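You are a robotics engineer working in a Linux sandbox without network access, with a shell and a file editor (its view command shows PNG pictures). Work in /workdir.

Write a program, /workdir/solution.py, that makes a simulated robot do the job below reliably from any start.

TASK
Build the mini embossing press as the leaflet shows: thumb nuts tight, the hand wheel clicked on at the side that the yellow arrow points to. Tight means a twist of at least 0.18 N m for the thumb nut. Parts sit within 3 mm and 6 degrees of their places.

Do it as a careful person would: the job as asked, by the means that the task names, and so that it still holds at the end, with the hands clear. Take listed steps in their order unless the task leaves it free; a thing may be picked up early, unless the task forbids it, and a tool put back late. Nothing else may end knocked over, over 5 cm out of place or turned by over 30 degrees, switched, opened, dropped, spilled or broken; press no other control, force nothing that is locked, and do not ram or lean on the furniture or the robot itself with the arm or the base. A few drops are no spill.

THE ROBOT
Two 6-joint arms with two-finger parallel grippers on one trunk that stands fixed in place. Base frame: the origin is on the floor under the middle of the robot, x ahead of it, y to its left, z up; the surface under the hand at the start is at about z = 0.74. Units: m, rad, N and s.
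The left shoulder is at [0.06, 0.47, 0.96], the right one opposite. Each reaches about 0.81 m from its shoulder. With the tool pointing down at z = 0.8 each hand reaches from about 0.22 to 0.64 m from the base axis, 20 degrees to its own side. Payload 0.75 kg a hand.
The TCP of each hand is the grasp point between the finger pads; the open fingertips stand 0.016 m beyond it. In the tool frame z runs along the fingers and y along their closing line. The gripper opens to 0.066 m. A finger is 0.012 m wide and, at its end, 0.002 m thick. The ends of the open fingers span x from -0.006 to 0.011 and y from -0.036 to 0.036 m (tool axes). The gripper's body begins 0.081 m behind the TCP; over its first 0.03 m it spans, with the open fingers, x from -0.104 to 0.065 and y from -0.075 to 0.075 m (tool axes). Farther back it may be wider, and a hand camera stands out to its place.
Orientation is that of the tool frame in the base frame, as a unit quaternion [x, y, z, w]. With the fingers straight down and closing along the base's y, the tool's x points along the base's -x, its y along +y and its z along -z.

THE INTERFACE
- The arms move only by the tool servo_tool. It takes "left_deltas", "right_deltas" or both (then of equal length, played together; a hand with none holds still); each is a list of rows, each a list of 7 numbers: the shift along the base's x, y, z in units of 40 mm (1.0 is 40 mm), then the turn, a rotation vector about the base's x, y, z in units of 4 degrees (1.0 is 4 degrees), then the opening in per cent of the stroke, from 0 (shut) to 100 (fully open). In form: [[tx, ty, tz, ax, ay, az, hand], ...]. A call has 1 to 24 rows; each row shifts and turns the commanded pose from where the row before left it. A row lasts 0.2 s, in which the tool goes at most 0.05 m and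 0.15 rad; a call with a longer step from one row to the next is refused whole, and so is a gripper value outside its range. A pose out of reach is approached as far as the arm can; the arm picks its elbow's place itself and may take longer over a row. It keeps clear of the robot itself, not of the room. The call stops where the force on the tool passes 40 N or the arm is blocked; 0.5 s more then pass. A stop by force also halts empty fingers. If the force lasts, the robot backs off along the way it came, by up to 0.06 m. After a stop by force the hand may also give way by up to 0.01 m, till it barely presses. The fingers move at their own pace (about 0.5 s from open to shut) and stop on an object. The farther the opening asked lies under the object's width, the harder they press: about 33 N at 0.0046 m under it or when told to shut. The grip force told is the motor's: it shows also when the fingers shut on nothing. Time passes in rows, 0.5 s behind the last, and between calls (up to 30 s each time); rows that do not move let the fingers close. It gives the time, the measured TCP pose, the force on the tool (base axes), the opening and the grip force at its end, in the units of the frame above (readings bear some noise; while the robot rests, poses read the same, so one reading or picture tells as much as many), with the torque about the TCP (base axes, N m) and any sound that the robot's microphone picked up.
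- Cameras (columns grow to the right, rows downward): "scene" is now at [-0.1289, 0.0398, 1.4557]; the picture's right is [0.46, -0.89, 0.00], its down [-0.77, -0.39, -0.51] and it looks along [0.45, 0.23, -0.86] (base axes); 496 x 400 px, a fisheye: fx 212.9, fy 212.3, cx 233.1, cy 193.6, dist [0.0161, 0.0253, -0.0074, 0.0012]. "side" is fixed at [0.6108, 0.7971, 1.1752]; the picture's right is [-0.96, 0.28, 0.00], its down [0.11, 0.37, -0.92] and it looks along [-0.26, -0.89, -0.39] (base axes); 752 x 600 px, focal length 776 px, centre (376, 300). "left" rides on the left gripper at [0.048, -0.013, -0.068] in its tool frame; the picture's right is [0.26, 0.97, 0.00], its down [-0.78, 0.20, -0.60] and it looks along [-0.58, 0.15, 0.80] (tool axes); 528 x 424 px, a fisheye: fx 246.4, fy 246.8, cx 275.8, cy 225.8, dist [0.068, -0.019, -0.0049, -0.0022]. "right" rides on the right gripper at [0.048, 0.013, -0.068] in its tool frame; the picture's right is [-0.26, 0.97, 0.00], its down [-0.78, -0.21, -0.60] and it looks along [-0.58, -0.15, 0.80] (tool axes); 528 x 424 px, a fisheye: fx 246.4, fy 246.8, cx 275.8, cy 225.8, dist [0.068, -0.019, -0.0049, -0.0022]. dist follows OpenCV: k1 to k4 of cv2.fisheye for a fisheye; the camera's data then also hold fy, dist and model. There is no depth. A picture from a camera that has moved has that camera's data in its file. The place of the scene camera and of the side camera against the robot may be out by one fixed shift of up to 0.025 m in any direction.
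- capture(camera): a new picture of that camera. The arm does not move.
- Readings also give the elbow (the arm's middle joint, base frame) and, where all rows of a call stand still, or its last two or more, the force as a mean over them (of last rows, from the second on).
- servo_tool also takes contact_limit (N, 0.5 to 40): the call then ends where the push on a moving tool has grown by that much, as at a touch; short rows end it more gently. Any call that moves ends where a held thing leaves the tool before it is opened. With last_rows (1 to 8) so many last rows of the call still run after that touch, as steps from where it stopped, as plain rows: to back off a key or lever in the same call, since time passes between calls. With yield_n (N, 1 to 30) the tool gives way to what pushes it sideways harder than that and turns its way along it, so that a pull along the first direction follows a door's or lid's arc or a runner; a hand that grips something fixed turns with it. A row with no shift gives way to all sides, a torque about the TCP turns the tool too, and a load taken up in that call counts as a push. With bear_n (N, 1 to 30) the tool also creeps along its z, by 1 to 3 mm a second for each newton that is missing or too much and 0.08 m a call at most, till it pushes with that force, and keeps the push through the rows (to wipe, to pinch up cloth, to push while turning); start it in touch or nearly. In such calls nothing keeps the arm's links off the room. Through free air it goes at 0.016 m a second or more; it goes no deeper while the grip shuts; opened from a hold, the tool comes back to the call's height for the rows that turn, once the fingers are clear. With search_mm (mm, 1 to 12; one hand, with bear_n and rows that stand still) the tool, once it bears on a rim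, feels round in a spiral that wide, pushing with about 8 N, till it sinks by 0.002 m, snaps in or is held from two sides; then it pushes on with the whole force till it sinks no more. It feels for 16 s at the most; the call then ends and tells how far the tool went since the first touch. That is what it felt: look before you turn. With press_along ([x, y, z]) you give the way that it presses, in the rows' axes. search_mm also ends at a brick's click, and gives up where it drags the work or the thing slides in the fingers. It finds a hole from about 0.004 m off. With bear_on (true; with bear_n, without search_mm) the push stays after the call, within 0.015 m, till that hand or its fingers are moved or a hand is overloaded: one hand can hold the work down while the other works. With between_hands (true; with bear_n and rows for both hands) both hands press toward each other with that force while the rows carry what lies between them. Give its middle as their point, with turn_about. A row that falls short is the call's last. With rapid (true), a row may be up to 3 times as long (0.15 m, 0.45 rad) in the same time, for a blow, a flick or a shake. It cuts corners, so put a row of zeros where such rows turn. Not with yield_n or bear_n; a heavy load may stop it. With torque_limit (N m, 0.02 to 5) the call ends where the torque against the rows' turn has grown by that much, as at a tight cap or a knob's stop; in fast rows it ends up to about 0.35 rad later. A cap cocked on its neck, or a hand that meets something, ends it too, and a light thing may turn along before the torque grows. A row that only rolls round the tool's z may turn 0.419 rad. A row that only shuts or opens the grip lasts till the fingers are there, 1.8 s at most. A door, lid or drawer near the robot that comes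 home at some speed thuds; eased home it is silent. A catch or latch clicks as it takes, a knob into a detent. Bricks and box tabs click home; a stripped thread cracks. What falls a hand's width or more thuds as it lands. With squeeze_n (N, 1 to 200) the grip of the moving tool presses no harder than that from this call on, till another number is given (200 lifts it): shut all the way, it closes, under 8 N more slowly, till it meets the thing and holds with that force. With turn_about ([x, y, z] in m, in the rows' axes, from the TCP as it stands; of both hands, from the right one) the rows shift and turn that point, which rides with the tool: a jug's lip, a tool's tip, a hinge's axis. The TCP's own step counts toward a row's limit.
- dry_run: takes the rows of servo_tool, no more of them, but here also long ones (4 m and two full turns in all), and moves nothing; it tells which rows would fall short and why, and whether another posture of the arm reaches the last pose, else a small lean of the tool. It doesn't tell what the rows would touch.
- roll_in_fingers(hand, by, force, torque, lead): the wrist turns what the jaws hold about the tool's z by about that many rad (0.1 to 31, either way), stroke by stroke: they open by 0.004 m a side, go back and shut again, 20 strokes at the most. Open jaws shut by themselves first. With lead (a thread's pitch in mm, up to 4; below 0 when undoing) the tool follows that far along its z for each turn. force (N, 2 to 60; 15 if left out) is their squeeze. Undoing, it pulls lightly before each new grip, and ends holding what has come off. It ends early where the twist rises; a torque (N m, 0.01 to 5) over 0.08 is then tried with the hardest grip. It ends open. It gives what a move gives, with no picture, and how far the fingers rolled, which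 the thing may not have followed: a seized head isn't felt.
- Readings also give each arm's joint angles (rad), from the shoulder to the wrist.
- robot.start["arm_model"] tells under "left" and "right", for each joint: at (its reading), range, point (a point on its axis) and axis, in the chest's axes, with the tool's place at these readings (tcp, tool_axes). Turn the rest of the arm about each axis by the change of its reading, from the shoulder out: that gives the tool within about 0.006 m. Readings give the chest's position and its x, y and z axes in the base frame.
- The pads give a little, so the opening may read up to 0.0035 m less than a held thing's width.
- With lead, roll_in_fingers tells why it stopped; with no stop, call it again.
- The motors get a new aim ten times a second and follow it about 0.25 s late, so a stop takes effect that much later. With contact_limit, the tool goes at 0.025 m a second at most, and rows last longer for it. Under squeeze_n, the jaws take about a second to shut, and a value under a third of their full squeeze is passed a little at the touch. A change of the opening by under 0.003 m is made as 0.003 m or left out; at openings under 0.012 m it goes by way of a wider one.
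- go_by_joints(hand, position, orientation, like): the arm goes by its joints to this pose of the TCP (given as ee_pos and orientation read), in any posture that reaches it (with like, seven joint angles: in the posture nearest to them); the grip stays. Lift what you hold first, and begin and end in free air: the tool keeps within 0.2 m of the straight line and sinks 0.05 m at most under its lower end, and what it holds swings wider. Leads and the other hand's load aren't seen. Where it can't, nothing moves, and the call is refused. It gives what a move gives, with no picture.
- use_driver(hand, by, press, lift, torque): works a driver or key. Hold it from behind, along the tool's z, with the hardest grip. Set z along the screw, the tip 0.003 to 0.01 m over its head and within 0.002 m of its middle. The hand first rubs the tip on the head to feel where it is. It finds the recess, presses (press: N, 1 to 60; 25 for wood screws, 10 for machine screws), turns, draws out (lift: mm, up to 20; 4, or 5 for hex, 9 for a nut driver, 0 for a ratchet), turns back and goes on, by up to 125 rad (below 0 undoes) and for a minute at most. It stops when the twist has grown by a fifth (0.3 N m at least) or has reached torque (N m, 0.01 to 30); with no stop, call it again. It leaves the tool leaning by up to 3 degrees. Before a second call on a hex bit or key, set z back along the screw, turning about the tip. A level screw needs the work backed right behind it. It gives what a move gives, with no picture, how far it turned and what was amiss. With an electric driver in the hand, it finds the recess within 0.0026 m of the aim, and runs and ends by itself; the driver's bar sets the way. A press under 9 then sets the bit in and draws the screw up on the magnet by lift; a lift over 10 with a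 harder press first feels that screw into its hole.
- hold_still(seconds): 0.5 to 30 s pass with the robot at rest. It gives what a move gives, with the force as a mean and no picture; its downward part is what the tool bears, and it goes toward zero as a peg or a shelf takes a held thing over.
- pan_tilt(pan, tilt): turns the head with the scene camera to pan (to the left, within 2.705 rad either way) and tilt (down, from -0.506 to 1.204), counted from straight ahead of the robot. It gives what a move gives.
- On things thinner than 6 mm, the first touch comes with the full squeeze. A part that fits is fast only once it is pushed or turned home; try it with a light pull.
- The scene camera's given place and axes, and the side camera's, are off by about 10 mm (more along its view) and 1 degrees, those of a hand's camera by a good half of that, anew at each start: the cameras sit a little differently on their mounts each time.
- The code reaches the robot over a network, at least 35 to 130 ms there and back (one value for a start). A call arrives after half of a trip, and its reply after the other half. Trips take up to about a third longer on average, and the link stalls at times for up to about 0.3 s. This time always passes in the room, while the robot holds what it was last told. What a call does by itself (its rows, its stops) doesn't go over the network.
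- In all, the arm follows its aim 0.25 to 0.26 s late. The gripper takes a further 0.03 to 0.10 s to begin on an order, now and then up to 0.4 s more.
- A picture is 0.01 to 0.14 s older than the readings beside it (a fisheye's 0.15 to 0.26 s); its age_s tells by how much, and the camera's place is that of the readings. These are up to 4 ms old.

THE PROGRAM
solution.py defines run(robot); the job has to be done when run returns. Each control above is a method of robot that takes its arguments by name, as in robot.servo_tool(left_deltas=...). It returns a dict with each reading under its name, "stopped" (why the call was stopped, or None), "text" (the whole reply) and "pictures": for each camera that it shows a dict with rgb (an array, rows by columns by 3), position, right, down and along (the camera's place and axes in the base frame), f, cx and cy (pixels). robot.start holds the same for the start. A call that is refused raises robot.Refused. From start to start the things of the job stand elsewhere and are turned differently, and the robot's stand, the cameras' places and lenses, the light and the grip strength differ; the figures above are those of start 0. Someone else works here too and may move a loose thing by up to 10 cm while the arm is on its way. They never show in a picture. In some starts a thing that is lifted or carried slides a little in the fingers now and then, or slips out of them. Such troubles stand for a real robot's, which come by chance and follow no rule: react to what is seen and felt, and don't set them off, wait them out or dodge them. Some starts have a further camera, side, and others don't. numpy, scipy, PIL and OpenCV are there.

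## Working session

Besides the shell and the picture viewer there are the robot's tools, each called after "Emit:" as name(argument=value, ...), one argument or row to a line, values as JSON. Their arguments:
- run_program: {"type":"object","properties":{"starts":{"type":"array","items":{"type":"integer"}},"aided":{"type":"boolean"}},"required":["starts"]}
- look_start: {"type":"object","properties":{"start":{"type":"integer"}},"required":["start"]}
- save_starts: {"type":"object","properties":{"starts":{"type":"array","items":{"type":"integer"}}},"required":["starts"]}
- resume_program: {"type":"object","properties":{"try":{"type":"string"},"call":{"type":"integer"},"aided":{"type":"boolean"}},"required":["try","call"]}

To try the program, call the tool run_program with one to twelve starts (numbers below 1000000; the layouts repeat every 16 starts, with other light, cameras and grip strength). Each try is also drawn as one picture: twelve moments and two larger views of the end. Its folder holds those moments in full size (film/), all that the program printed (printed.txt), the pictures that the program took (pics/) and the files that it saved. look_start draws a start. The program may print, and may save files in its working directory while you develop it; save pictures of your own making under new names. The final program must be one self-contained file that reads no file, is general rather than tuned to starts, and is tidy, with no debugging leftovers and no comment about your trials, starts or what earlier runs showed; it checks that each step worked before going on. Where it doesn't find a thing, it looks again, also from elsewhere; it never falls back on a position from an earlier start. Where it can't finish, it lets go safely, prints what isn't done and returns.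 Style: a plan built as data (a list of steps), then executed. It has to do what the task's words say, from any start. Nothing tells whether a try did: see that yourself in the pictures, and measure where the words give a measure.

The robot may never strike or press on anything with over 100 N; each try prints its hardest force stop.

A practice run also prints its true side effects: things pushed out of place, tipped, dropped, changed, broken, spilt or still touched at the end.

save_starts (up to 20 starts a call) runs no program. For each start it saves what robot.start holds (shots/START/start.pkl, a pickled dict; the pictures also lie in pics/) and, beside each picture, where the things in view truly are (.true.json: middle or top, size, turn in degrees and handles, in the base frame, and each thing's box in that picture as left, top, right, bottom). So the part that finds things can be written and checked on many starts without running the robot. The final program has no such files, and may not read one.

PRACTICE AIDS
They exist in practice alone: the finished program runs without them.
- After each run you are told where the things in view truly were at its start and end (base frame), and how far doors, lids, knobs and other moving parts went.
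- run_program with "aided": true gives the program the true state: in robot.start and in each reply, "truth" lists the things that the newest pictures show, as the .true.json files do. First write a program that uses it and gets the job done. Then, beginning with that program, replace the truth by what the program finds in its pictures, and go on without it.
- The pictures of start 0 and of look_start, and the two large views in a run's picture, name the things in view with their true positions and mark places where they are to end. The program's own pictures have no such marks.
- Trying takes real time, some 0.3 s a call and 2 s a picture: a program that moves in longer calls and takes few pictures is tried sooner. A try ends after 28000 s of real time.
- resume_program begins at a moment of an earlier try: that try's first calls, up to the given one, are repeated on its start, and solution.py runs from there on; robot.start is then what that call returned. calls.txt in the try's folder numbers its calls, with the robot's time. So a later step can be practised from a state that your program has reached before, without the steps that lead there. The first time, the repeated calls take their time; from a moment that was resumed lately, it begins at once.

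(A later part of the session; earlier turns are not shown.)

```bash
cd /workdir; for s in 64 65 68 69 70 71 72 73 75 76 77 79; do echo == $s; grep -E "^TROUBLE|STOPPED|SOUND|MARK end" runs/024_start$s/notes.txt | grep -v "torque grew" | grep -v "SOUND.*snap" | cut -c1-125 | sed 's/  *File.*//; s/; the commanded.*//' ; sed -n '/^MARK 7/,/^MARK 9/p' runs/024_start$s/notes.txt | grep -E "seated|brushed|FORCED|brush None" | cut -c1-32 | tr '\n' '|'; echo; done
```

```text
== 64
   STOPPED 182 stopped in row 14 (left hand): the held thing left the tool
TROUBLE stopped in row 14 (left hand): the held thing left the tool
   STOPPED 722 stopped in row 5 (right hand): the force on the tool passed its limit at 40 N (the readings are from after the
TROUBLE stopped in row 5 (right hand): the force on the tool passed its limit at 40 N (the readings are from after the stop);
   STOPPED 726 stopped in row 4 (right hand): the force on the tool passed its limit at 40 N (the readings are from after the
   STOPPED 727 stopped in row 4 (right hand): the force on the tool passed its limit at 40 N (the readings are from after the
   STOPPED 734 stopped in row 4 (right hand): the force on the tool passed its limit at 40 N (the readings are from after the
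MARK end 960 2144.9 cpu 152 01:04 340
  seated [-0.09 -0.7   0.76] [ 1|  seated [-0.81  0.67 -0.02] [-1|
== 65
MARK end 859 1951.3 cpu 129 00:57 260
  seated [ 0.43 -0.88  0.38] [-0|FORCED|   brushed [-0.62  0.97 34.93]|   brushed [ 0.2   6.67 35.24]|  seated [-0.32  0.72  0.04] [-0|
== 68
TROUBLE the block is not where it should be 266      self.take(hops[0])     ~~~~~~~~~^^^^^^^^^
   STOPPED 344 stopped in row 7 (left hand): the arm was blocked
TROUBLE stopped in row 7 (left hand): the arm was blocked
   STOPPED 436 stopped in row 1 (left hand): the force on the tool passed its limit at 40 N (the readings are from after the 
TROUBLE stopped in row 1 (left hand): the force on the tool passed its limit at 40 N (the readings are from after the stop); 
TROUBLE the block has been moved 477      self.take(hops[0])     ~~~~~~~~~^^^^^^^^^
TROUBLE the block does not go in 664      return getattr(self, step.action)(hops[0], step)            ~~~~~~~~~~~~~~~~~~~~~~~
TROUBLE the block does not go in 829      return getattr(self, step.action)(hops[0], step)            ~~~~~~~~~~~~~~~~~~~~~~~
TROUBLE the block is not where it should be 871      self.take(hops[0])     ~~~~~~~~~^^^^^^^^^
MARK end 873 2064.3 cpu 295 00:51 275
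  seated [-0.41 -0.48  0.21] [-2|FORCED|
== 69
TROUBLE no clear way home for the left arm 245      self.take(hops[0])     ~~~~~~~~~^^^^^^^^^
MARK end 949 2063.5 cpu 146 00:59 274
  seated [ 0.32 -0.92  0.13] [-0|FORCED|   brushed [-0.44  1.86 35.34]|   brushed [ 1.77  8.17 35.1 ]|  seated [-0.6   0.53  1.26] [-0|   brushed [-0.86  0.39 34.67]|   brushed [-18.39 -22.99  35.37|
== 70
TROUBLE the block is not where it should be 319      self.take(hops[0])     ~~~~~~~~~^^^^^^^^^
MARK end 907 2004.5 cpu 133 00:58 280
  seated [0.25 0.34 0.28] [ 0.83|  seated [-0.56  1.05  0.92] [ 0|
== 71
   STOPPED 125 stopped in row 6 (left hand): the held thing left the tool
TROUBLE stopped in row 6 (left hand): the held thing left the tool
   STOPPED 544 stopped in row 10 (left hand): the held thing left the tool
TROUBLE stopped in row 10 (left hand): the held thing left the tool
TROUBLE the nut is not where it should be 785      self.take(hops[0])     ~~~~~~~~~^^^^^^^^^
MARK end 1156 2447.7 cpu 164 01:17 296
  seated [ 0.39 -0.97 -0.22] [-0|FORCED|   brushed [-0.51  2.78 34.85]|   brushed [ 0.41  8.06 34.64]|  seated [0.3  0.53 1.61] [-3.09|
== 72
   STOPPED 123 stopped in row 6 (left hand): the held thing left the tool
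TROUBLE stopped in row 6 (left hand): the held thing left the tool
TROUBLE the bed is not where it should be 267      self.take(hops[0])     ~~~~~~~~~^^^^^^^^^
MARK end 881 1942.1 cpu 129 00:56 260
  seated [-0.68 -0.24  0.66] [-0|  seated [-0.15  0.02 -0.3 ] [ 0|
== 73
MARK end 860 1942.9 cpu 140 00:56 253
  seated [-0.55 -0.58  0.15] [ 0|FORCED|   brushed [-2.63  3.43 34.06]|   brushed [ 0.42  7.74 34.37]|  seated [-0.36  0.86 -0.16] [ 0|
== 75
   STOPPED 93 stopped in row 5 (right hand): the held thing left the tool
TROUBLE stopped in row 5 (right hand): the held thing left the tool
   STOPPED 209 stopped in row 6 (right hand): the held thing left the tool
TROUBLE stopped in row 6 (right hand): the held thing left the tool
   STOPPED 364 stopped in row 5 (right hand): the force on the tool passed its limit at 40 N (the readings are from after the
TROUBLE stopped in row 5 (right hand): the force on the tool passed its limit at 40 N (the readings are from after the stop);
TROUBLE the nut is not where it should be 520      self.take(hops[0])     ~~~~~~~~~^^^^^^^^^
MARK end 1007 2169.8 cpu 135 01:06 277
  seated [ 0.07 -0.12  1.92] [ 2|  seated [-0.07  0.59  0.09] [ 0|
== 76
   STOPPED 316 stopped in row 8 (left hand): the force on the tool passed its limit at 42 N (the readings are from after the 
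TROUBLE stopped in row 8 (left hand): the force on the tool passed its limit at 42 N (the readings are from after the stop); 
   STOPPED 319 stopped in row 5 (left hand): the force on the tool passed its limit at 40 N (the readings are from after the 
   STOPPED 321 stopped in row 5 (left hand): the force on the tool passed its limit at 40 N (the readings are from after the 
   STOPPED 322 stopped in row 5 (left hand): the force on the tool passed its limit at 40 N (the readings are from after the 
   STOPPED 323 stopped in row 6 (left hand): the held thing left the tool
TROUBLE the wheel is not seated 889      return getattr(self, step.action)(hops[0], step)            ~~~~~~~~~~~~~~~~~~~~~~~~
MARK end 965 2035.3 cpu 142 01:03 279
  seated [ 0.5  -0.73  0.86] [1.|FORCED|  seated [-0.3   0.42  0.49] [ 0|
== 77
MARK end 928 1929.4 cpu 114 01:03 251
  seated [-0.33 -0.57  2.17] [ 1|   brushed [ 0.06 -1.98 36.12]|   brushed [-19.92  22.42  37.05|  seated [-0.66  0.95 -0.68] [ 2|
== 79
MARK end 897 1952.7 cpu 128 00:57 247
  seated [-0.09 -0.98 -1.4 ] [-0|  seated [-0.14  0.53  0.15] [ 0|
```

```bash
cd /workdir; for s in 68 75 76 71; do echo == $s; grep -n -E -m1 -A9 "FORCED|seated.* 1.92\]" runs/024_start$s/notes.txt | sed -E 's/ +File "solution.py", line [0-9]+,//g; s/[~^]+//g; s/  +/ /g' | cut -c1-520; done;  grep -n -A6 "seated.* 1.61\]" runs/024_start71/notes.txt | cut -c1-150; cat lg.py
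```

```text
== 68
200:FORCED
201- STOPPED 344 stopped in row 7 (left hand): the arm was blocked; the commanded pose is now the measured one
202-TROUBLE stopped in row 7 (left hand): the arm was blocked; the commanded pose is now the measured one 344 , goal) in slide self.follow(hand, hand.line(hand.T, T, speed)) in follow self.lead(hand, path, still) in lead self.play({hand: hand.rows(path)}, still) in play raise Trouble(stop) <run_path>.Trouble: stopped in row 7 (left hand): the arm was blocked; the commanded pose is now the measured one 
203- lacking {}
204- lacking {} 14
205-MARK 8 377 829.0 cpu 99 00:20 275
206-STEP block (0, 48, 38.2) ['left42'] 3.9 829 377
207- locate block 0.72 0.27 [ 0.14 0.3 -0.15] [-2.09 2.14 -2.32] True
208- trim [-0.93 2.46 -1.07] [ 0.36 0.32 -0.32]
209- trim [-0.84 0.33 0.85] [-0.42 -0.09 -0.73]
== 75
184: seated [ 0.07 -0.12 1.92] [ 2.51 -0.51 0.24]
185- STOPPED 364 stopped in row 5 (right hand): the force on the tool passed its limit at 40 N (the readings are from after the stop); the commanded pose is now the measured one
186-TROUBLE stopped in row 5 (right hand): the force on the tool passed its limit at 40 N (the readings are from after the stop); the commanded pose is now the measured one 364 9 * MM) in poise self.follow(hand, path, 2) in follow self.lead(hand, path, still) in lead self.play({hand: hand.rows(path)}, still) in play raise Trouble(stop) <run_path>.Trouble: stopped in row 5 (right hand): the force on the tool passed its limit at 40 N (the readings are from after the stop); the commanded pose is now the measured one 
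187- lacking {'block': 1}
188- lacking {} 14
189-MARK 8 400 858.7 cpu 92 00:17 277
190-STEP block (0, 48, 38.2) ['left12', 'right0'] 1.8 859 400
191- locate block 0.81 0.81 [ 0.66 -0.32 0.42] [-0.68 -0.23 -0.5 ] False
192- trim [-0.28 -0.24 0.04] [ 0.07 -0.14 -0.15]
193- locate block 0.84 0.84 [-0.16 -0.12 -0.04] [ 0.02 -0.03 0.04] False
== 76
188:FORCED
189- STOPPED 316 stopped in row 8 (left hand): the force on the tool passed its limit at 42 N (the readings are from after the stop); the commanded pose is now the measured one
190-TROUBLE stopped in row 8 (left hand): the force on the tool passed its limit at 42 N (the readings are from after the stop); the commanded pose is now the measured one 316 , in slide self.follow(hand, hand.line(hand.T, T, speed)) in follow self.lead(hand, path, still) in lead self.play({hand: hand.rows(path)}, still) in play raise Trouble(stop) <run_path>.Trouble: stopped in row 8 (left hand): the force on the tool passed its limit at 42 N (the readings are from after the stop); the commanded pose is now the me
191- STOPPED 319 stopped in row 5 (left hand): the force on the tool passed its limit at 40 N (the readings are from after the stop); the commanded pose is now the measured one
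192- STOPPED 321 stopped in row 5 (left hand): the force on the tool passed its limit at 40 N (the readings are from after the stop); the commanded pose is now the measured one
193- STOPPED 322 stopped in row 5 (left hand): the force on the tool passed its limit at 40 N (the readings are from after the stop); the commanded pose is now the measured one
194- STOPPED 323 stopped in row 6 (left hand): the held thing left the tool; the commanded pose is now the measured one
195- lacking {'block': 1}
196- lacking {} 11
197-MARK 8 347 704.3 cpu 89 00:15 279
== 71
319:FORCED
320- trim [ 0.31 -1.82 -0.83] [0.06 0.09 0.27]
321- brush [0.99 0.83 1.09 0. 1.2 2.52]
322- brushed [-0.51 2.78 34.85]
323- brushed [ 0.41 8.06 34.64]
324-MARK 8 503 1028.7 cpu 95 00:30 251
325-STEP block (0, 48, 38.2) ['left48'] 1.8 1029 503
326- locate block 0.82 0.82 [-0.14 0.14 0.27] [-0.09 -1.36 0.55] False
327- trim [ 3.29 -0.12 2.36] [-0.29 -1.06 0.09]
328- trim [ 0.21 -0.34 1.72] [-0.1 -0.38 0.01]
352:  seated [0.3  0.53 1.61] [-3.09 -0.8  -0.35]
353-   STOPPED 544 stopped in row 10 (left hand): the held thing left the tool; the commanded pose is now the measured one
354-TROUBLE stopped in row 10 (left hand): the held thing left the tool; the commanded pose is now the measured one 544 ush_roller     touch = self.po
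355-  lacking {}
356-  lacking {} 14
357-MARK 9 580 1179.0 cpu 111 00:34 251
358-STEP steel (0, 0, 56.4) ['right12'] 0.06 1179 580
import pickle,numpy as np,sys
np.set_printoptions(precision=3,suppress=True,linewidth=200)
exec(open('harness.py').read().split('NOTES=')[0])
st,log=readlog(sys.argv[1]); a0,a1=int(sys.argv[2]),int(sys.argv[3]); h=sys.argv[4]
for i,e in enumerate(log):
    if a0<=i<=a1 and e and e[0]!='capture':
        n,a,r=e
        print(i,{k[:7]:(len(v) if isinstance(v,list) else v) for k,v in a.items()},np.array(r[h+'_ee_pos'])*1000,round(r[h+'_joint angles'][6],2),np.array(r[h+'_moment']),np.array(r[h+'_wrist_force']),r[h+'_finger_gap'],r[h+'_grip_force'],round(r['t'],1))
```

```bash
cd /workdir; for r in runs/02[34]_*; do sed -n '/^MARK 7/,/^MARK 9/p' $r/notes.txt | grep -E "STEP|shove|seated" | awk -v r=${r:5} '/STEP/{split($0,a,"[");s=a[2]; sub(/\].*/,"",s); n=split(s,b,","); s=b[n]} /shove/{if($2>0){sh=$0; sub(/ *shove /,"",sh)}} /seated/{t=$0; sub(/ *seated /,"",t); print r,s,sh,"|",t}'; done | sed 's/\[ */[/g; s/  */ /g' | awk '{print}' | cut -c1-110; grep -n -B12 -A3 "STOPPED 722" runs/024_start64/notes.txt | sed -E 's/ +File "solution.py", line [0-9]+,//g; s/[~^]+//g; s/  +/ /g' | cut -c1-600;  python lg.py 024_start64 716 735 right
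```

```text
023_start49 'left0' 13.0 [0.25 -9.03 0.18] | [-0.53 -0.89 0.05] [0.17 0.13 0.13]
023_start49 'left0' 13.0 [-0.46 9.66 2.18] | [-0.5 0.8 -0. ] [-0.61 -0.21 0.57]
023_start50 'right29' 13.0 [0.01 -9.3 2.08] | [-0.22 -0.73 0.28] [0.84 -0.19 -0.01]
023_start50 'left42' 13.0 [-3.03 9.68 1.68] | [-0.03 0.81 -0.01] [-1.18 0.01 -0.61]
023_start51 'left60' 13.0 [-1.75 9.67 -1. ] | [-0.71 0.76 0.46] [0.86 -0.69 -0.49]
023_start53 'left0' 13.0 [1.22 -8.61 -0.88] | [0.25 -0.85 0.08] [-0.31 -0.49 -0.21]
023_start53 'left0' 13.0 [-0.33 8.91 1.64] | [-0.58 0.67 0.4 ] [0.79 -0.19 -0.69]
023_start54 'left24' 13.0 [-0.07 -10.38 2.37] | [0.35 -0.94 0.28] [0.19 -0.72 -0. ]
023_start57 'right6' 13.0 [-1.81 -9.66 -0.7 ] | [-0.73 -0.56 -0.11] [1.13 0.59 -0.03]
023_start57 'left1' 13.0 [-0.1 8.73 1.46] | [-0.16 0.45 2.07] [-1.92 -0.75 -0.61]
023_start58 'left30' 13.0 [1.56 -10.14 -0.16] | [0.88 -1.17 0.11] [-0.71 -0.54 0.24]
023_start58 'left6' 13.0 [-1.23 10.05 0.21] | [-0.33 0.95 -1.16] [1.35 -0.31 -0.56]
023_start59 'right30' 13.0 [-1.22 -8.71 4.27] | [-0.13 -0.09 2.11] [2.08 0.26 0.01]
023_start59 'left42' 13.0 [-4.08 9.18 0.7 ] | [-0.34 0.28 -0.06] [-2.32 -0.07 -1.13]
023_start62 'left0' 13.0 [0.64 -9.26 1.04] | [-0.35 -1.04 0.24] [1.12 0.29 0.36]
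023_start62 'left42' 13.0 [-0.69 8.6 1.76] | [-0.49 1. 0.5 ] [0.44 -0.12 -0.05]
023_start63 'right0' 13.0 [-0.23 -9.25 0.96] | [-0.16 -0.66 -0.02] [0.17 -0.8 0.27]
023_start63 'right48' 13.0 [1.94 9. -0.74] | [0.48 0.71 0.03] [-1.34 0.38 0.16]
024_start64 'left30' 13.0 [2.34 -10.03 0.45] | [-0.09 -0.7 0.76] [1.38 -0.55 -0.05]
024_start64 'left1' 13.0 [-0.95 10.13 0.5 ] | [-0.81 0.67 -0.02] [-1.45 -0.4 -0.38]
024_start65 'left0' 13.0 [0.63 -9.25 -1.44] | [0.43 -0.88 0.38] [-0.13 -0.95 0.27]
024_start65 'left1' 13.0 [-0.26 9.29 -0.09] | [-0.32 0.72 0.04] [-0.58 -1.1 -0.34]
024_start68 'left30' 13.0 [0.02 -9.16 -1.29] | [-0.41 -0.48 0.21] [-2.5 -0.24 -0.59]
024_start69 'left0' 13.0 [1.03 -9.53 -1.22] | [0.32 -0.92 0.13] [-0.52 0.22 -0.04]
024_start69 'left0' 13.0 [-0.39 8.8 1.6 ] | [-0.6 0.53 1.26] [-0.91 -0.14 0.76]
024_start70 'left24' 13.0 [-1.08 -9.48 -1.65] | [0.25 0.34 0.28] [0.83 -0.67 -0.12]
024_start70 'left30' 13.0 [-0.79 9.24 1.68] | [-0.56 1.05 0.92] [0.74 -0.21 -0. ]
024_start71 'left11' 13.0 [3.67 -10.29 0.21] | [0.39 -0.97 -0.22] [-0.09 -0.31 -0.35]
024_start71 'left48' 13.0 [-4.14 8.86 1.26] | [0.3 0.53 1.61] [-3.09 -0.8 -0.35]
024_start72 'right1' 13.0 [1.02 -9.7 0.71] | [-0.68 -0.24 0.66] [-0.85 -0.15 0.13]
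024_start72 'right0' 13.0 [0.78 11.12 -1.47] | [-0.15 0.02 -0.3 ] [0.96 0.05 -0.26]
024_start73 'right0' 13.0 [-2.67 -9.34 -1.43] | [-0.55 -0.58 0.15] [0.81 0.22 -0.05]
024_start73 'left0' 13.0 [-1.59 9.52 0.1 ] | [-0.36 0.86 -0.16] [0.38 -0.14 0.4 ]
024_start75 'right30' 13.0 [-1.82 -9.06 2.51] | [0.07 -0.12 1.92] [2.51 -0.51 0.24]
024_start75 'right0' 13.0 [1.28 9.33 0.41] | [-0.07 0.59 0.09] [0.09 0.31 -0.66]
024_start76 'left30' 13.0 [2.66 -9.94 -0.77] | [0.5 -0.73 0.86] [1.44 0.06 0.06]
024_start76 'left0' 13.0 [-1.08 9.38 -0.74] | [-0.3 0.42 0.49] [0.8 -0.39 -0.56]
024_start77 'right6' 13.0 [-1.47 -8.95 1.92] | [-0.33 -0.57 2.17] [1.32 -0.54 0.41]
024_start77 'left18' 13.0 [-2.01 9.84 -0. ] | [-0.66 0.95 -0.68] [2.04 -0.61 0.19]
024_start79 'right6' 13.0 [-1.31 -8.84 1.68] | [-0.09 -0.98 -1.4 ] [-0.91 0.31 0.01]
024_start79 'right0' 13.0 [1.94 9.5 -1.08] | [-0.14 0.53 0.15] [0.5 0.33 -0.06]
435- seated [-0.04 -1.17 0.28] [ 0.2 -0.51 -0. ]
436-MARK 14 705 1559.9 cpu 116 00:46 275
437-STEP nut (27, 48, 95.5) ['right18', 'left0'] 3.29 1560 705
438- locate nut 0.93 0.93 [-0.05 -0.25 -0.01] [-0.21 0.13 0. ] False
439- trim [-0.33 -0.46 0.29] [-0. 0.08 0.08]
440- locate nut 0.92 0.92 [-0.16 0.22 0.04] [-0.35 0.26 0.01] False
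441- trim [0.34 1.8 0.32] [-0.02 -0.03 -0.35]
442- trim [-0.53 0.96 0.2 ] [-0.18 0.11 -0.17]
443- gap 24.3 25.6
444- locate nut 0.82 0.82 [0.56 0.43 0.94] [-2.06 -0.03 0.02] False
445- locate nut 0.79 0.79 [0.14 0.12 0.52] [-0.29 -0.02 0. ] False
446- trim [ 0.68 -0.15 0.1 ] [ 0.37 -0.35 -0.08]
447: STOPPED 722 stopped in row 5 (right hand): the force on the tool passed its limit at 40 N (the readings are from after the stop); the commanded pose is now the measured one
448-TROUBLE stopped in row 5 (right hand): the force on the tool passed its limit at 40 N (the readings are from after the stop); the commanded pose is now the measured one 722 in slide self.follow(hand, hand.line(hand.T, T, speed)) in follow self.lead(hand, path, still) in lead self.play({hand: hand.rows(path)}, still) in play raise Trouble(stop) <run_path>.Trouble: stopped in row 5 (right hand): the force on the tool passed its limit at 40 N (the readings are from after the stop); the commanded pose is now the measured one 
449- STOPPED 726 stopped in row 4 (right hand): the force on the tool passed its limit at 40 N (the readings are from after the stop); the commanded pose is now the measured one
450- STOPPED 727 stopped in row 4 (right hand): the force on the tool passed its limit at 40 N (the readings are from after the stop); the commanded pose is now the measured one
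716 {'right_d': 4} [314.9 123.6 797.7] 2.59 [-0.15  0.2   0.07] [-2.  -3.8  1.7] 0.0243 33.1 1590.7
718 {'right_d': 6} [316.3 118.4 773.2] 2.62 [-0.18  0.2   0.08] [1.2 3.2 2.8] 0.0243 32.9 1592.7
719 {'right_d': 6} [317.6 120.2 771. ] 2.61 [-0.19  0.2   0.05] [1.4 2.7 7.1] 0.0243 32.5 1594.5
720 {'right_d': 5, 'squeeze': 200} [317.7 119.7 771. ] 2.61 [ 0.07  0.07 -0.03] [ 0.4  0.6 -1. ] 0.0324 0.0 1596.3
721 {'right_d': 7} [302.8 108.5 777.3] 2.56 [-0.06  0.16  0.07] [ -5.2 -10.1   1.4] 0.0324 0.1 1597.8
722 {'left_de': 3} [302.8 108.7 777.3] 2.56 [-0.08  0.09  0.05] [-5.2 -9.4  0.7] 0.0324 0.0 1599.0
723 {'right_d': 3} [302.9 109.7 778.1] 2.58 [0.75 0.58 0.  ] [ -4.6  -7.3 -11.1] 0.0324 0.0 1600.2
724 {'right_d': 5, 'squeeze': 200} [303.1 109.8 778.2] 2.58 [0.72 0.76 0.1 ] [ -6.4 -12.4 -10.2] 0.0324 0.1 1601.8
725 {'right_d': 7} [298.6 105.2 776.7] 2.53 [0.02 0.22 0.19] [ -6.9 -12.8   0.5] 0.0324 0.0 1603.1
726 {'right_d': 24} [288.5  95.4 777.3] 2.53 [ 0.    0.18 -0.07] [ 1.9  4.  -1.2] 0.0324 0.1 1605.2
727 {'left_de': 17} [288.9  95.5 777.1] 2.53 [-0.06  0.12  0.02] [0.2 0.  1.1] 0.0324 0.1 1609.3
729 {'left_de': 18} [289.   95.5 777.1] 2.53 [-0.01  0.12  0.  ] [ 1.  -0.5 -0.6] 0.0324 0.0 1613.7
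731 {'left_de': 7} [289.3  95.6 777.1] 2.53 [-0.06  0.13 -0.03] [-0.6  0.2  0.4] 0.0324 0.0 1615.9
733 {'right_d': 24} [281.   86.7 777.5] 2.51 [-0.19  0.16 -0.01] [ 0.3 -1.7  1.4] 0.0324 0.1 1617.5
734 {'left_de': 24} [281.8  87.3 777.1] 2.5 [-0.15  0.15 -0.02] [ 1.2  1.5 -0.4] 0.0324 0.1 1623.0
735 {'left_de': 20} [281.9  87.2 776.9] 2.5 [-0.13  0.13  0.05] [0.3 1.3 0.4] 0.0324 0.2 1627.6
```

```bash
cd /workdir; ls; wc -l src/*.py; cat build.sh; cat x4.py; cat harness.py
```

```text
__pycache__
build.sh
bundle.py
cal
cal0.py
cal10.pkl
colours.npy
crop.py
dev.py
dry.py
e1.py
e2.py
e3.py
e4.py
e5.py
ed.py
grid0.py
harness.py
kin0.py
lag.pkl
lg.py
lib0.py
mont.py
o1.txt
o2.txt
o3.txt
old_b_shapes.py
old_c_vision.py
old_d_arm.py
p1.py
p2.py
p3.py
p4.py
p5.py
p6.py
pics
plot.py
pv.py
runs
shots
solution.py
src
src_021
src_023
start0
t1.py
t10.py
t11.py
t12.py
t13.py
t14.py
t15.py
t16.py
t17.py
t18.py
t19.py
t2.py
t20.py
t21.py
t22.py
t23.py
t24.py
t25.py
t26.py
t27.py
t28.py
t29.py
t3.py
t30.py
t31.py
t32.py
t33.py
t34.py
t35.py
t36.py
t37.py
t38.py
t39.py
t4.py
t40.py
t41.py
t42.py
t43.py
t44.py
t45.py
t46.py
t47.py
t48.py
t49.py
t5.py
t50.py
t51.py
t52.py
t53.py
t54.py
t55.py
t56.py
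t57.py
t58.py
t59.py
t6.py
t60.py
t61.py
t62.py
t63.py
t64.py
t65.py
t66.py
t67.py
t68.py
t69.py
t7.py
t70.py
t71.py
t72.py
t73.py
t8.py
t9.py
tones.pkl
trims.pkl
v
vis0.py
x1.py
x2.py
x3.py
x4.py
x5.py
x6.py
x7.py
   246 src/a_geometry.py
   182 src/b_shapes.py
   294 src/c_vision.py
   129 src/d_arm.py
   184 src/e_hand.py
   138 src/f_search.py
   217 src/g_cell.py
   193 src/h_survey.py
   214 src/i_grips.py
   137 src/j_handle.py
   256 src/k_fit.py
   232 src/l_press.py
    79 src/m_plan.py
  2501 total
#!/bin/bash
# usage: build.sh extra.py
cd /workdir; cat src/*.py harness.py $1 > solution.py; python -m py_compile solution.py && wc -l solution.py
def run(robot):
    RESUME=which(robot)
    cell=resumed(robot,*RESUME) if RESUME else Builder(Tap(robot)); n=0
    try:
        for n,step in enumerate(PLAN):
            if RESUME and n<RESUME[1]: continue
            if n: mark(cell,n)
            cell.perform(step)
        print('all done')
    except (Exception,Late) as e: print(n,repr(e)[:70]); note(traceback.format_exc())
    finish(cell)
import resource, pickle, time, traceback, os, io
BEGUN=time.time(); LIMIT=140
class Late(BaseException): pass
class Tap:
    """development only: records calls"""
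    def __init__(self,robot,n0=0): self.r=robot; self.start=robot.start; self.Refused=robot.Refused; self.log=[None]*n0; self.t=robot.start.get('t',0); self.f=None
    def __getattr__(self,n):
        def f(**k):
            if time.time()-BEGUN>LIMIT*60: raise Late()
            if not self.f: self.f=open('log.pk','wb'); pickle.dump((self.start,len(self.log)),self.f)
            r=getattr(self.r,n)(**k); self.log.append(None); self.last=r; self.t=r.get('t',self.t)
            pickle.dump((n,k,r if n=='capture' else dict(r,pictures={})),self.f); self.f.flush()
            if r.get('heard'): note('   SOUND',len(self.log),r['heard'])
            if r.get('stopped'): note('   STOPPED',len(self.log),r['stopped'])
            return r
        return f
def readlog(run,most=10**9):
    if os.path.exists(f'/workdir/runs/{run}/log.pkl'): return pickle.load(open(f'/workdir/runs/{run}/log.pkl','rb'))
    f=open(f'/workdir/runs/{run}/log.pk','rb'); st,n=pickle.load(f); log=[None]*n
    try:
        while len(log)<most: log.append(pickle.load(f))
    except EOFError: pass
    return st,log
NOTES=open('notes.txt','w') if __name__!='dev' else None
def note(*a):
    print(*a,file=NOTES,flush=True)
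np.set_printoptions(precision=2,suppress=True,linewidth=200)
def state(cell):
    T=cell.things
    return dict(hands=[{k:v for k,v in vars(h).items() if k not in ('load','hop')} for h in cell.hands],loads=[T.index(h.load) if h.load else None for h in cell.hands],
        things=[(b.kind,b.T,T.index(b.carrier) if b.carrier else None) for b in T],
        extra={k:v for k,v in vars(cell).items() if k in ('low','high')})
def restore(cell,S):
    cell.things=[Body(k,T) for k,T,c in S['things']]
    for b,(k,T,c) in zip(cell.things,S['things']):
        if c is not None: b.ride(cell.things[c])
    for h,d,l in zip(cell.hands,S['hands'],S['loads']): vars(h).update(d); h.load=None if l is None else cell.things[l]
    vars(cell).update(S['extra']); cell.base=cell.known('base')[0]
    for l in cell.lookouts.values(): l.update(cell.base.T[0,3]+0.1)
STATES=[]
def mark(cell,label):
    STATES.append((label,len(cell.robot.log),cell.robot.t,state(cell))); note('MARK',label,len(cell.robot.log),round(cell.robot.t,1),'cpu',round(time.process_time()),time.strftime('%H:%M'),resource.getrusage(0).ru_maxrss//1024); pickle.dump(STATES,open('states.pkl','wb'))
class Rob:
    t=0; log=[]
def offline(run,label='end',cls=None,most=10**9):
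    st,log=readlog(run,most); S=[x for x in pickle.load(open(f'/workdir/runs/{run}/states.pkl','rb')) if x[0]==label][-1]
    r=Rob(); r.start=st
    c=(cls or Builder)(r); restore(c,S[3]); c.log=log; c.n=S[1]; return c
def resumed(robot,run,label,cls=None):
    c=offline(run,label,cls,0); tap=Tap(robot,c.n); tap.start=c.robot.start; c.robot=tap; del c.log; return c
def finish(cell):
    mark(cell,'end')
def which(robot):
    import glob
    if robot.start.get('t',0)<1: return None
    best=(9e9,)
    for f in sorted(glob.glob('/workdir/runs/*/states.pkl'))[::-1]:
        try: S=pickle.load(open(f,'rb'))
        except Exception: continue
        for label,n,t,s in S:
            if label=='end' or label>=100 or abs(t-robot.start['t'])>5: continue
            d=sum(np.linalg.norm(h['told'][:3,3]-robot.start[h['name']+'_ee_pos']) for h in s['hands'])
            if d<best[0]-1e-6: best=(d,f.split('/')[-2],label)
    note('RESUME',best); return best[1:]
def FORCE(cell,step):
    if step.place[1]<0 and not hasattr(cell,'forced') and int(cell.robot.start['right_ee_pos'][0]*1e4)%2: cell.forced=1; note('FORCED'); return True
    return False
```

```bash
cd /workdir; cat src/k_fit.py
```

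```text
# ---------------------------------------------------------------- fitting parts into the press

SKIM = 2.5 * MM
FINGERTIP = np.array([4, 0, 16]) * MM
ROLLER_TOP = (0, 0, 36)


class Fitter(Handler):
    """Lines a held part up with its seat, with both hand cameras, and slides it home."""

    def seat(self, step, height=0.0):
        """The pose of a step's part, this far out from its seat."""
        return self.base.T @ pose(np.array(step.place) * MM + step.out * height)

    def outward(self, step):
        return self.base.T[:3, :3] @ step.out

    def tool_for(self, hand, step, height):
        grasp = hand.grasp
        if step.action == "screw_on":
            grasp = pose(grasp[:3, 3], turn_to(grasp[:3, 2], -Z) @ grasp[:3, :3])
        return self.seat(step, height) @ inv(grasp)

    def offset(self, part, step):
        """How far a part is from its seat: shift and turn, in the press's axes."""
        return between(inv(self.base.T) @ self.seat(step), inv(self.base.T) @ part.T)

    def height(self, part, step):
        return self.offset(part, step)[:3] @ step.out

    def on_guides(self, step):
        """The part that is on its way into a step's seat already, if there is one, taken the right way round."""
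        for part in self.loose(step.kind):
            T = GRIPS[part.kind].nearest(part.T, self.seat(step))
            shift, turn = np.split(self.offset(Body(part.kind, T), step), 2)
            if np.linalg.norm(cross(shift, step.out)) < 4 * MM and -4 * MM < shift @ step.out < (step.travel + 2) * MM \
                    and np.linalg.norm(turn) < 0.3:
                part.T = T
                return part
        return None

    def post_observer(self, hand, part, tools):
        """Bring the other hand's camera to where it sees a part, clear of this hand at these tool poses."""
        other, lookouts = self.other(hand), self.lookouts[self.other(hand)]
        swept = Bulk([body for T in tools for body in hand.gripper(T, OPEN)]
                     + [Body("forearm", hand.forearm(q)) for q in map(hand.solve, tools) if np.isfinite(q).all()])
        hiders = Solids.joined([body.solids() for body in hand.gripper(tools[0], hand.gap) + self.base.riders])
        sights = unit(part.middle() - lookouts.cameras[:, :3, 3])
        across = np.linalg.norm(cross(sights, unit(part.middle() - (tools[0] @ hand.eye())[:3, 3])), axis=1)
        press_in_view = np.clip(0.3 + lookouts.sight(self.base.T[:3, 3])[1] / 0.3, 0, 1)
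        for k in lookouts.ranked(part, hiders, across * press_in_view):
            q = lookouts.q[k]
            arm = Bulk(other.gripper(other.tool(q), OPEN) + [Body("forearm", other.forearm(q))])
            if swept.clearance(arm, np.eye(4), 0.03) >= 0.03:
                other.opening = OPEN
                path = self.route(other, q)
                if path:
                    self.follow(other, path, 2)
                    note("  observer", round(across[k], 2))
                    return other
        self.park(other)
        return None

    def measure(self, hand, part, observer, reaches=(6, 4, 3, 2)):
        """Fit the press and a part to the hands' pictures, as the working hand has them.
        If they match badly, the press may have been pushed: start afresh from places round about."""
        views = [self.snap(arm) for arm in (hand, observer) if arm]
        views[-1].info = sigmas(2 * MM, 0.5 * DEG)
        press = [self.base] + [rider for rider in self.base.riders if rider is not part]
        free, outcomes = [self.base, part] + views[1:], []
        before = [thing.T for thing in free]
        for nudge in ring(4 * MM):
            self.base.put(nudged(before[0], nudge))
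            self.base.loosen(2 * MM, 0.7 * DEG)
            part.T = nudged(before[1], nudge * (not hand.load))
            if hand.load:
                hand.loosen_load(1.5 * MM, 2 * DEG)
            else:
                part.loosen(1.5 * MM, 2 * DEG)
            for view in views[1:]:
                view.T = before[2]
            sightings = fit(views, press + [part], free, reaches, self.things)
            matches = match([seen for seen in sightings if seen.body is not part]), match(sightings, part)
            outcomes.append((min(matches), self.base.T, part.T))
            if min(matches) > SURE:
                break
        quality, *poses = max(outcomes, key=lambda outcome: outcome[0])
        for thing, T in zip(free, poses):
            thing.put(T)
        note("  measure", len(outcomes), round(quality, 2), np.array(matches), between(before[1], part.T)[:3] / MM, between(before[1], part.T)[3:] / DEG, between(before[0], self.base.T)[:3] / MM)
        if hand.load:
            hand.grasp = inv(hand.T) @ part.T
        if quality < SEEN:
            raise Trouble("the " + part.kind + " is not where it should be on the press")

    def astray(self, part, step):
        """By what share of the play the part's leading points would miss their guides."""
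        tips = np.array(step.tips) * MM
        miss = apply(inv(self.seat(step)) @ part.T, tips) - tips
        return np.linalg.norm(miss - np.outer(miss @ step.out, step.out), axis=1).max() / (step.play * MM)

    def swoops(self, hand, goal, lift):
        """Swoop down to a pose again and again, each time making up for the last miss. Yields their number."""
        for attempt in range(8):
            self.lead(hand, hand.swoop(shifted(goal, lift), goal), 2)
            strain, hand.want = hand.want - hand.q, hand.q
            yield attempt
            if attempt > 1 and apart(hand.T, goal)[0] > 10 * MM:
                raise Trouble("the arm is held back")
            hand.want = hand.q + np.clip(strain, -0.02, 0.02) * (0.35 if attempt else 0)

    def line_up(self, hand, step, aside):
        """Come to just over the mouth, so that by the readings the part will go in."""
        skim = step.travel * MM + SKIM
        for attempt in self.swoops(hand, shifted(self.tool_for(hand, step, skim), aside), self.outward(step) * 9 * MM):
            miss = self.astray(Body(step.kind, shifted(hand.load.T, -aside)), step)
            note("   swoop", round(miss, 2), self.offset(hand.load, step)[:3] / MM, self.offset(hand.load, step)[3:] / DEG)
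            if miss < 0.55 + 0.1 * attempt and abs(self.height(hand.load, step) - skim) < 2 * MM:
                break

    def advance(self, hand, step, height, speed):
        """Lead the part to this height over its seat. Tells how far it has stayed short of that."""
        self.lean(hand, self.tool_for(hand, step, height), speed)
        note("  advance", round(height / MM, 1), self.offset(hand.load, step)[:3] / MM, self.offset(hand.load, step)[3:] / DEG)
        return self.height(hand.load, step) - height

    def dip(self, hand, step, height):
        """Go straight on towards this height, with a light push."""
        out = self.outward(step)
        path = hand.line(hand.tool(hand.want), shifted(hand.tool(hand.want), out * (height - self.height(hand.load, step))), 2.5 * MM)
        self.lead(hand, path + hand.ramp(path[-1], path[-1] + hand.give(path[-1], -2 * out)), 2)
        note("   dip", self.offset(hand.load, step)[:3] / MM, self.offset(hand.load, step)[3:] / DEG)

    def wiggle(self, hand, step, height, size):
        """Bear on the part towards this height and work it to and fro, all round."""
        goal, out = self.tool_for(hand, step, height), self.outward(step)
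        petals = [rot(out * turn) @ self.base.T[:3, 0] * size * np.sin(3 * turn) for turn in np.linspace(0, np.pi, 19)]
        self.lead(hand, hand.line(hand.tool(hand.want), goal, 4 * MM) + [hand.solve(shifted(goal, v)) for v in petals], 2)
        note("   wiggle", self.offset(hand.load, step)[:3] / MM, self.offset(hand.load, step)[3:] / DEG)

    def work_down(self, hand, step, observer, end, tries):
        """Lead a part along its guides, wiggling it where it catches. Tells whether it has got there."""
        catches = 0
        while self.height(hand.load, step) > end + 3 * MM:
            start = self.height(hand.load, step)
            stride = 6 * MM if start > (step.travel - step.ledge - 4) * MM else 14 * MM
            if self.advance(hand, step, max(start - stride, end), 4 * MM) > 3 * MM:
                caught = self.height(hand.load, step)
                self.wiggle(hand, step, max(caught - 6 * MM, end - 2 * MM), (3 + catches % 3) * MM)
                if self.height(hand.load, step) > max(caught - 2.5 * MM, end + 3 * MM):
                    catches += 1
                    self.advance(hand, step, caught + 2 * MM, 4 * MM)
                    self.measure(hand, hand.load, observer)
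                    if catches == tries:
                        return False
        return True

    def enter(self, hand, step, observer):
        """Peck at the mouth, each time a little elsewhere, until the part is on its guides; then lead it in."""
        mouth, out = step.travel * MM, self.outward(step)
        for attempt in range(14):
            aside = rot(out * 2.4 * attempt) @ self.base.T[:3, 0] * step.play * MM * 0.5 * np.sqrt(attempt)
            self.line_up(hand, step, aside)
            self.dip(hand, step, mouth - 3.5 * MM)
            if self.height(hand.load, step) < mouth - 2 * MM:
                self.measure(hand, hand.load, observer)
                note("  entered", attempt, self.offset(hand.load, step)[:3] / MM, self.offset(hand.load, step)[3:] / DEG)
                if self.height(hand.load, step) < mouth - 2 * MM and self.work_down(hand, step, observer, step.drop * MM, 6):
                    return
            self.advance(hand, step, mouth + 6 * MM, 4 * MM)
            self.measure(hand, hand.load, observer)
        raise Trouble("the " + step.kind + " does not go in")

    def hover(self, hand, step, watched=True):
        """Bring the held part before its seat, and measure it there. Returns the hand that looks on, if any."""
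        part, mouth = hand.load, step.travel * MM
        self.travel(hand, hand.solve(self.tool_for(hand, step, mouth + HOVER)))
        hand.way_out, hand.clear_at = self.outward(step), hand.T[:3, 3]
        self.check_load(hand)
        tools = [self.tool_for(hand, step, height) for height in (mouth + HOVER, 0)]
        tools.append(backed(tools[-1], BACK_OFF))
        observer = self.post_observer(hand, Body(step.kind, self.seat(step, mouth)), tools) if watched else None
        self.measure(hand, part, observer, (12, 8, 5, 3, 2))
        self.bring(hand, self.tool_for(hand, step, mouth + 7 * MM), tries=1)
        self.measure(hand, part, observer)
        return observer

    def poise(self, hand, points, slant, room):
        """Bring a hand's shut fingers just over one of these points of the press. Returns the posture of touch, if any."""
        tops = apply(self.base.T, np.array(points) * MM).T[..., None, None, None]
        headings, tilts, veers = np.meshgrid(np.arange(0, 360, 30) * DEG, np.arange(0, 41, 10) * DEG, [0, 0.5, 0.9])
        tools = hand.leaning(*tops, headings, tilts, hand.side * veers) @ pose(-FINGERTIP)
        merit = np.minimum(hand.comfort(hand.solve(tools)), 0.4) - 0.3 * np.abs(tilts - slant) - 0.05 * veers
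        world = self.obstacles(hand)
        self.set_fingers(hand, 0)
        for k in np.argsort(-merit, None)[:np.count_nonzero(merit > 0.05)]:
            tool = tools.reshape(-1, 4, 4)[k]
            near, above = shifted(tool, 1.2 * room * Z), shifted(tool, 25 * MM * Z)
            path = world.clearance(hand.bulk(0), near, room) >= room and self.route(hand, hand.solve(above))
            if path:
                self.follow(hand, path, 2)
                self.bring(hand, shifted(tool, 5 * MM * Z), tolerance=2 * ROUGH)
                return hand.solve(tool)
        return None

    def strain(self, *pushes):
        """Have each hand, taken to stand in the posture given with it, push with the force given with it."""
        self.play({hand: hand.rows(hand.ramp(hand.want, q + hand.give(q, force)))
                   for hand, q, force in pushes if q is not None})

    def brush_roller(self, way):
        """Stroke the rubber roller along its axis with the fingertips of the nearer hand."""
        hand = min(self.hands, key=lambda hand: np.linalg.norm(hand.shoulder - self.base.T[:3, 3]))
        self.park(self.other(hand))
        touch = self.poise(hand, [ROLLER_TOP], 0, 9 * MM)
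        note("  brush", touch)
        if touch is not None:
            for force in (-7 * Z, 5 * way - 7 * Z):
                self.strain((hand, touch, force))
                note("   brushed", apply(inv(self.base.T), apply(hand.T, FINGERTIP)) / MM)
            self.relax(hand, 0)
            self.slide(hand, backed(hand.T, 70 * MM))

    def check_seat(self, hand, part, step, observer):
        """See that a part which has been let go sits where it belongs.
        A block that has landed on the rubber roller's collar drops when that is brushed away from it."""
        part.T = self.seat(step)
        self.measure(hand, part, observer, (10, 6, 4, 3, 2))
        note("  seated", self.offset(part, step)[:3] / MM, self.offset(part, step)[3:] / DEG)
        if np.linalg.norm(self.offset(part, step)[:3]) > 4 * MM:
            raise Trouble("the " + part.kind + " is not seated")
        if step.shove and (self.height(part, step) > 1.2 * MM or FORCE(self, step)):
            self.brush_roller(-self.base.T[:3, :3] @ step.shove)
        self.mount(part, step)

    def mount(self, part, step):
        """From now on, count a part as belonging to the press."""
        part.T = self.seat(step)
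        part.ride(self.base)

    def slide_home(self, hop, step):
        hand = hop.hand
        observer = self.hover(hand, step)
        self.enter(hand, step, observer)
        goal, axes = self.tool_for(hand, step, step.drop * MM), self.base.T[:3, :3]
        for stroke in step.strokes:
            self.lean(hand, shifted(goal, axes @ stroke * MM), 3 * MM, 0)
            note("   stroke", self.offset(hand.load, step)[:3] / MM, self.offset(hand.load, step)[3:] / DEG)
        if step.shove:
            hand.load = None
            self.relax(hand, hop.leave_opening)
            for reach in ((hop.leave_opening - hop.width) / 2 + 5 * MM, 0):
                self.lean(hand, shifted(goal, axes @ step.shove * reach), 3 * MM, 1)
                note("   shove", round(reach / MM, 1), between(goal, hand.T)[:3] @ axes / MM)
        self.let_go(hand, hop.leave_opening)
        self.check_seat(hand, hop.source.part, step, observer)
```

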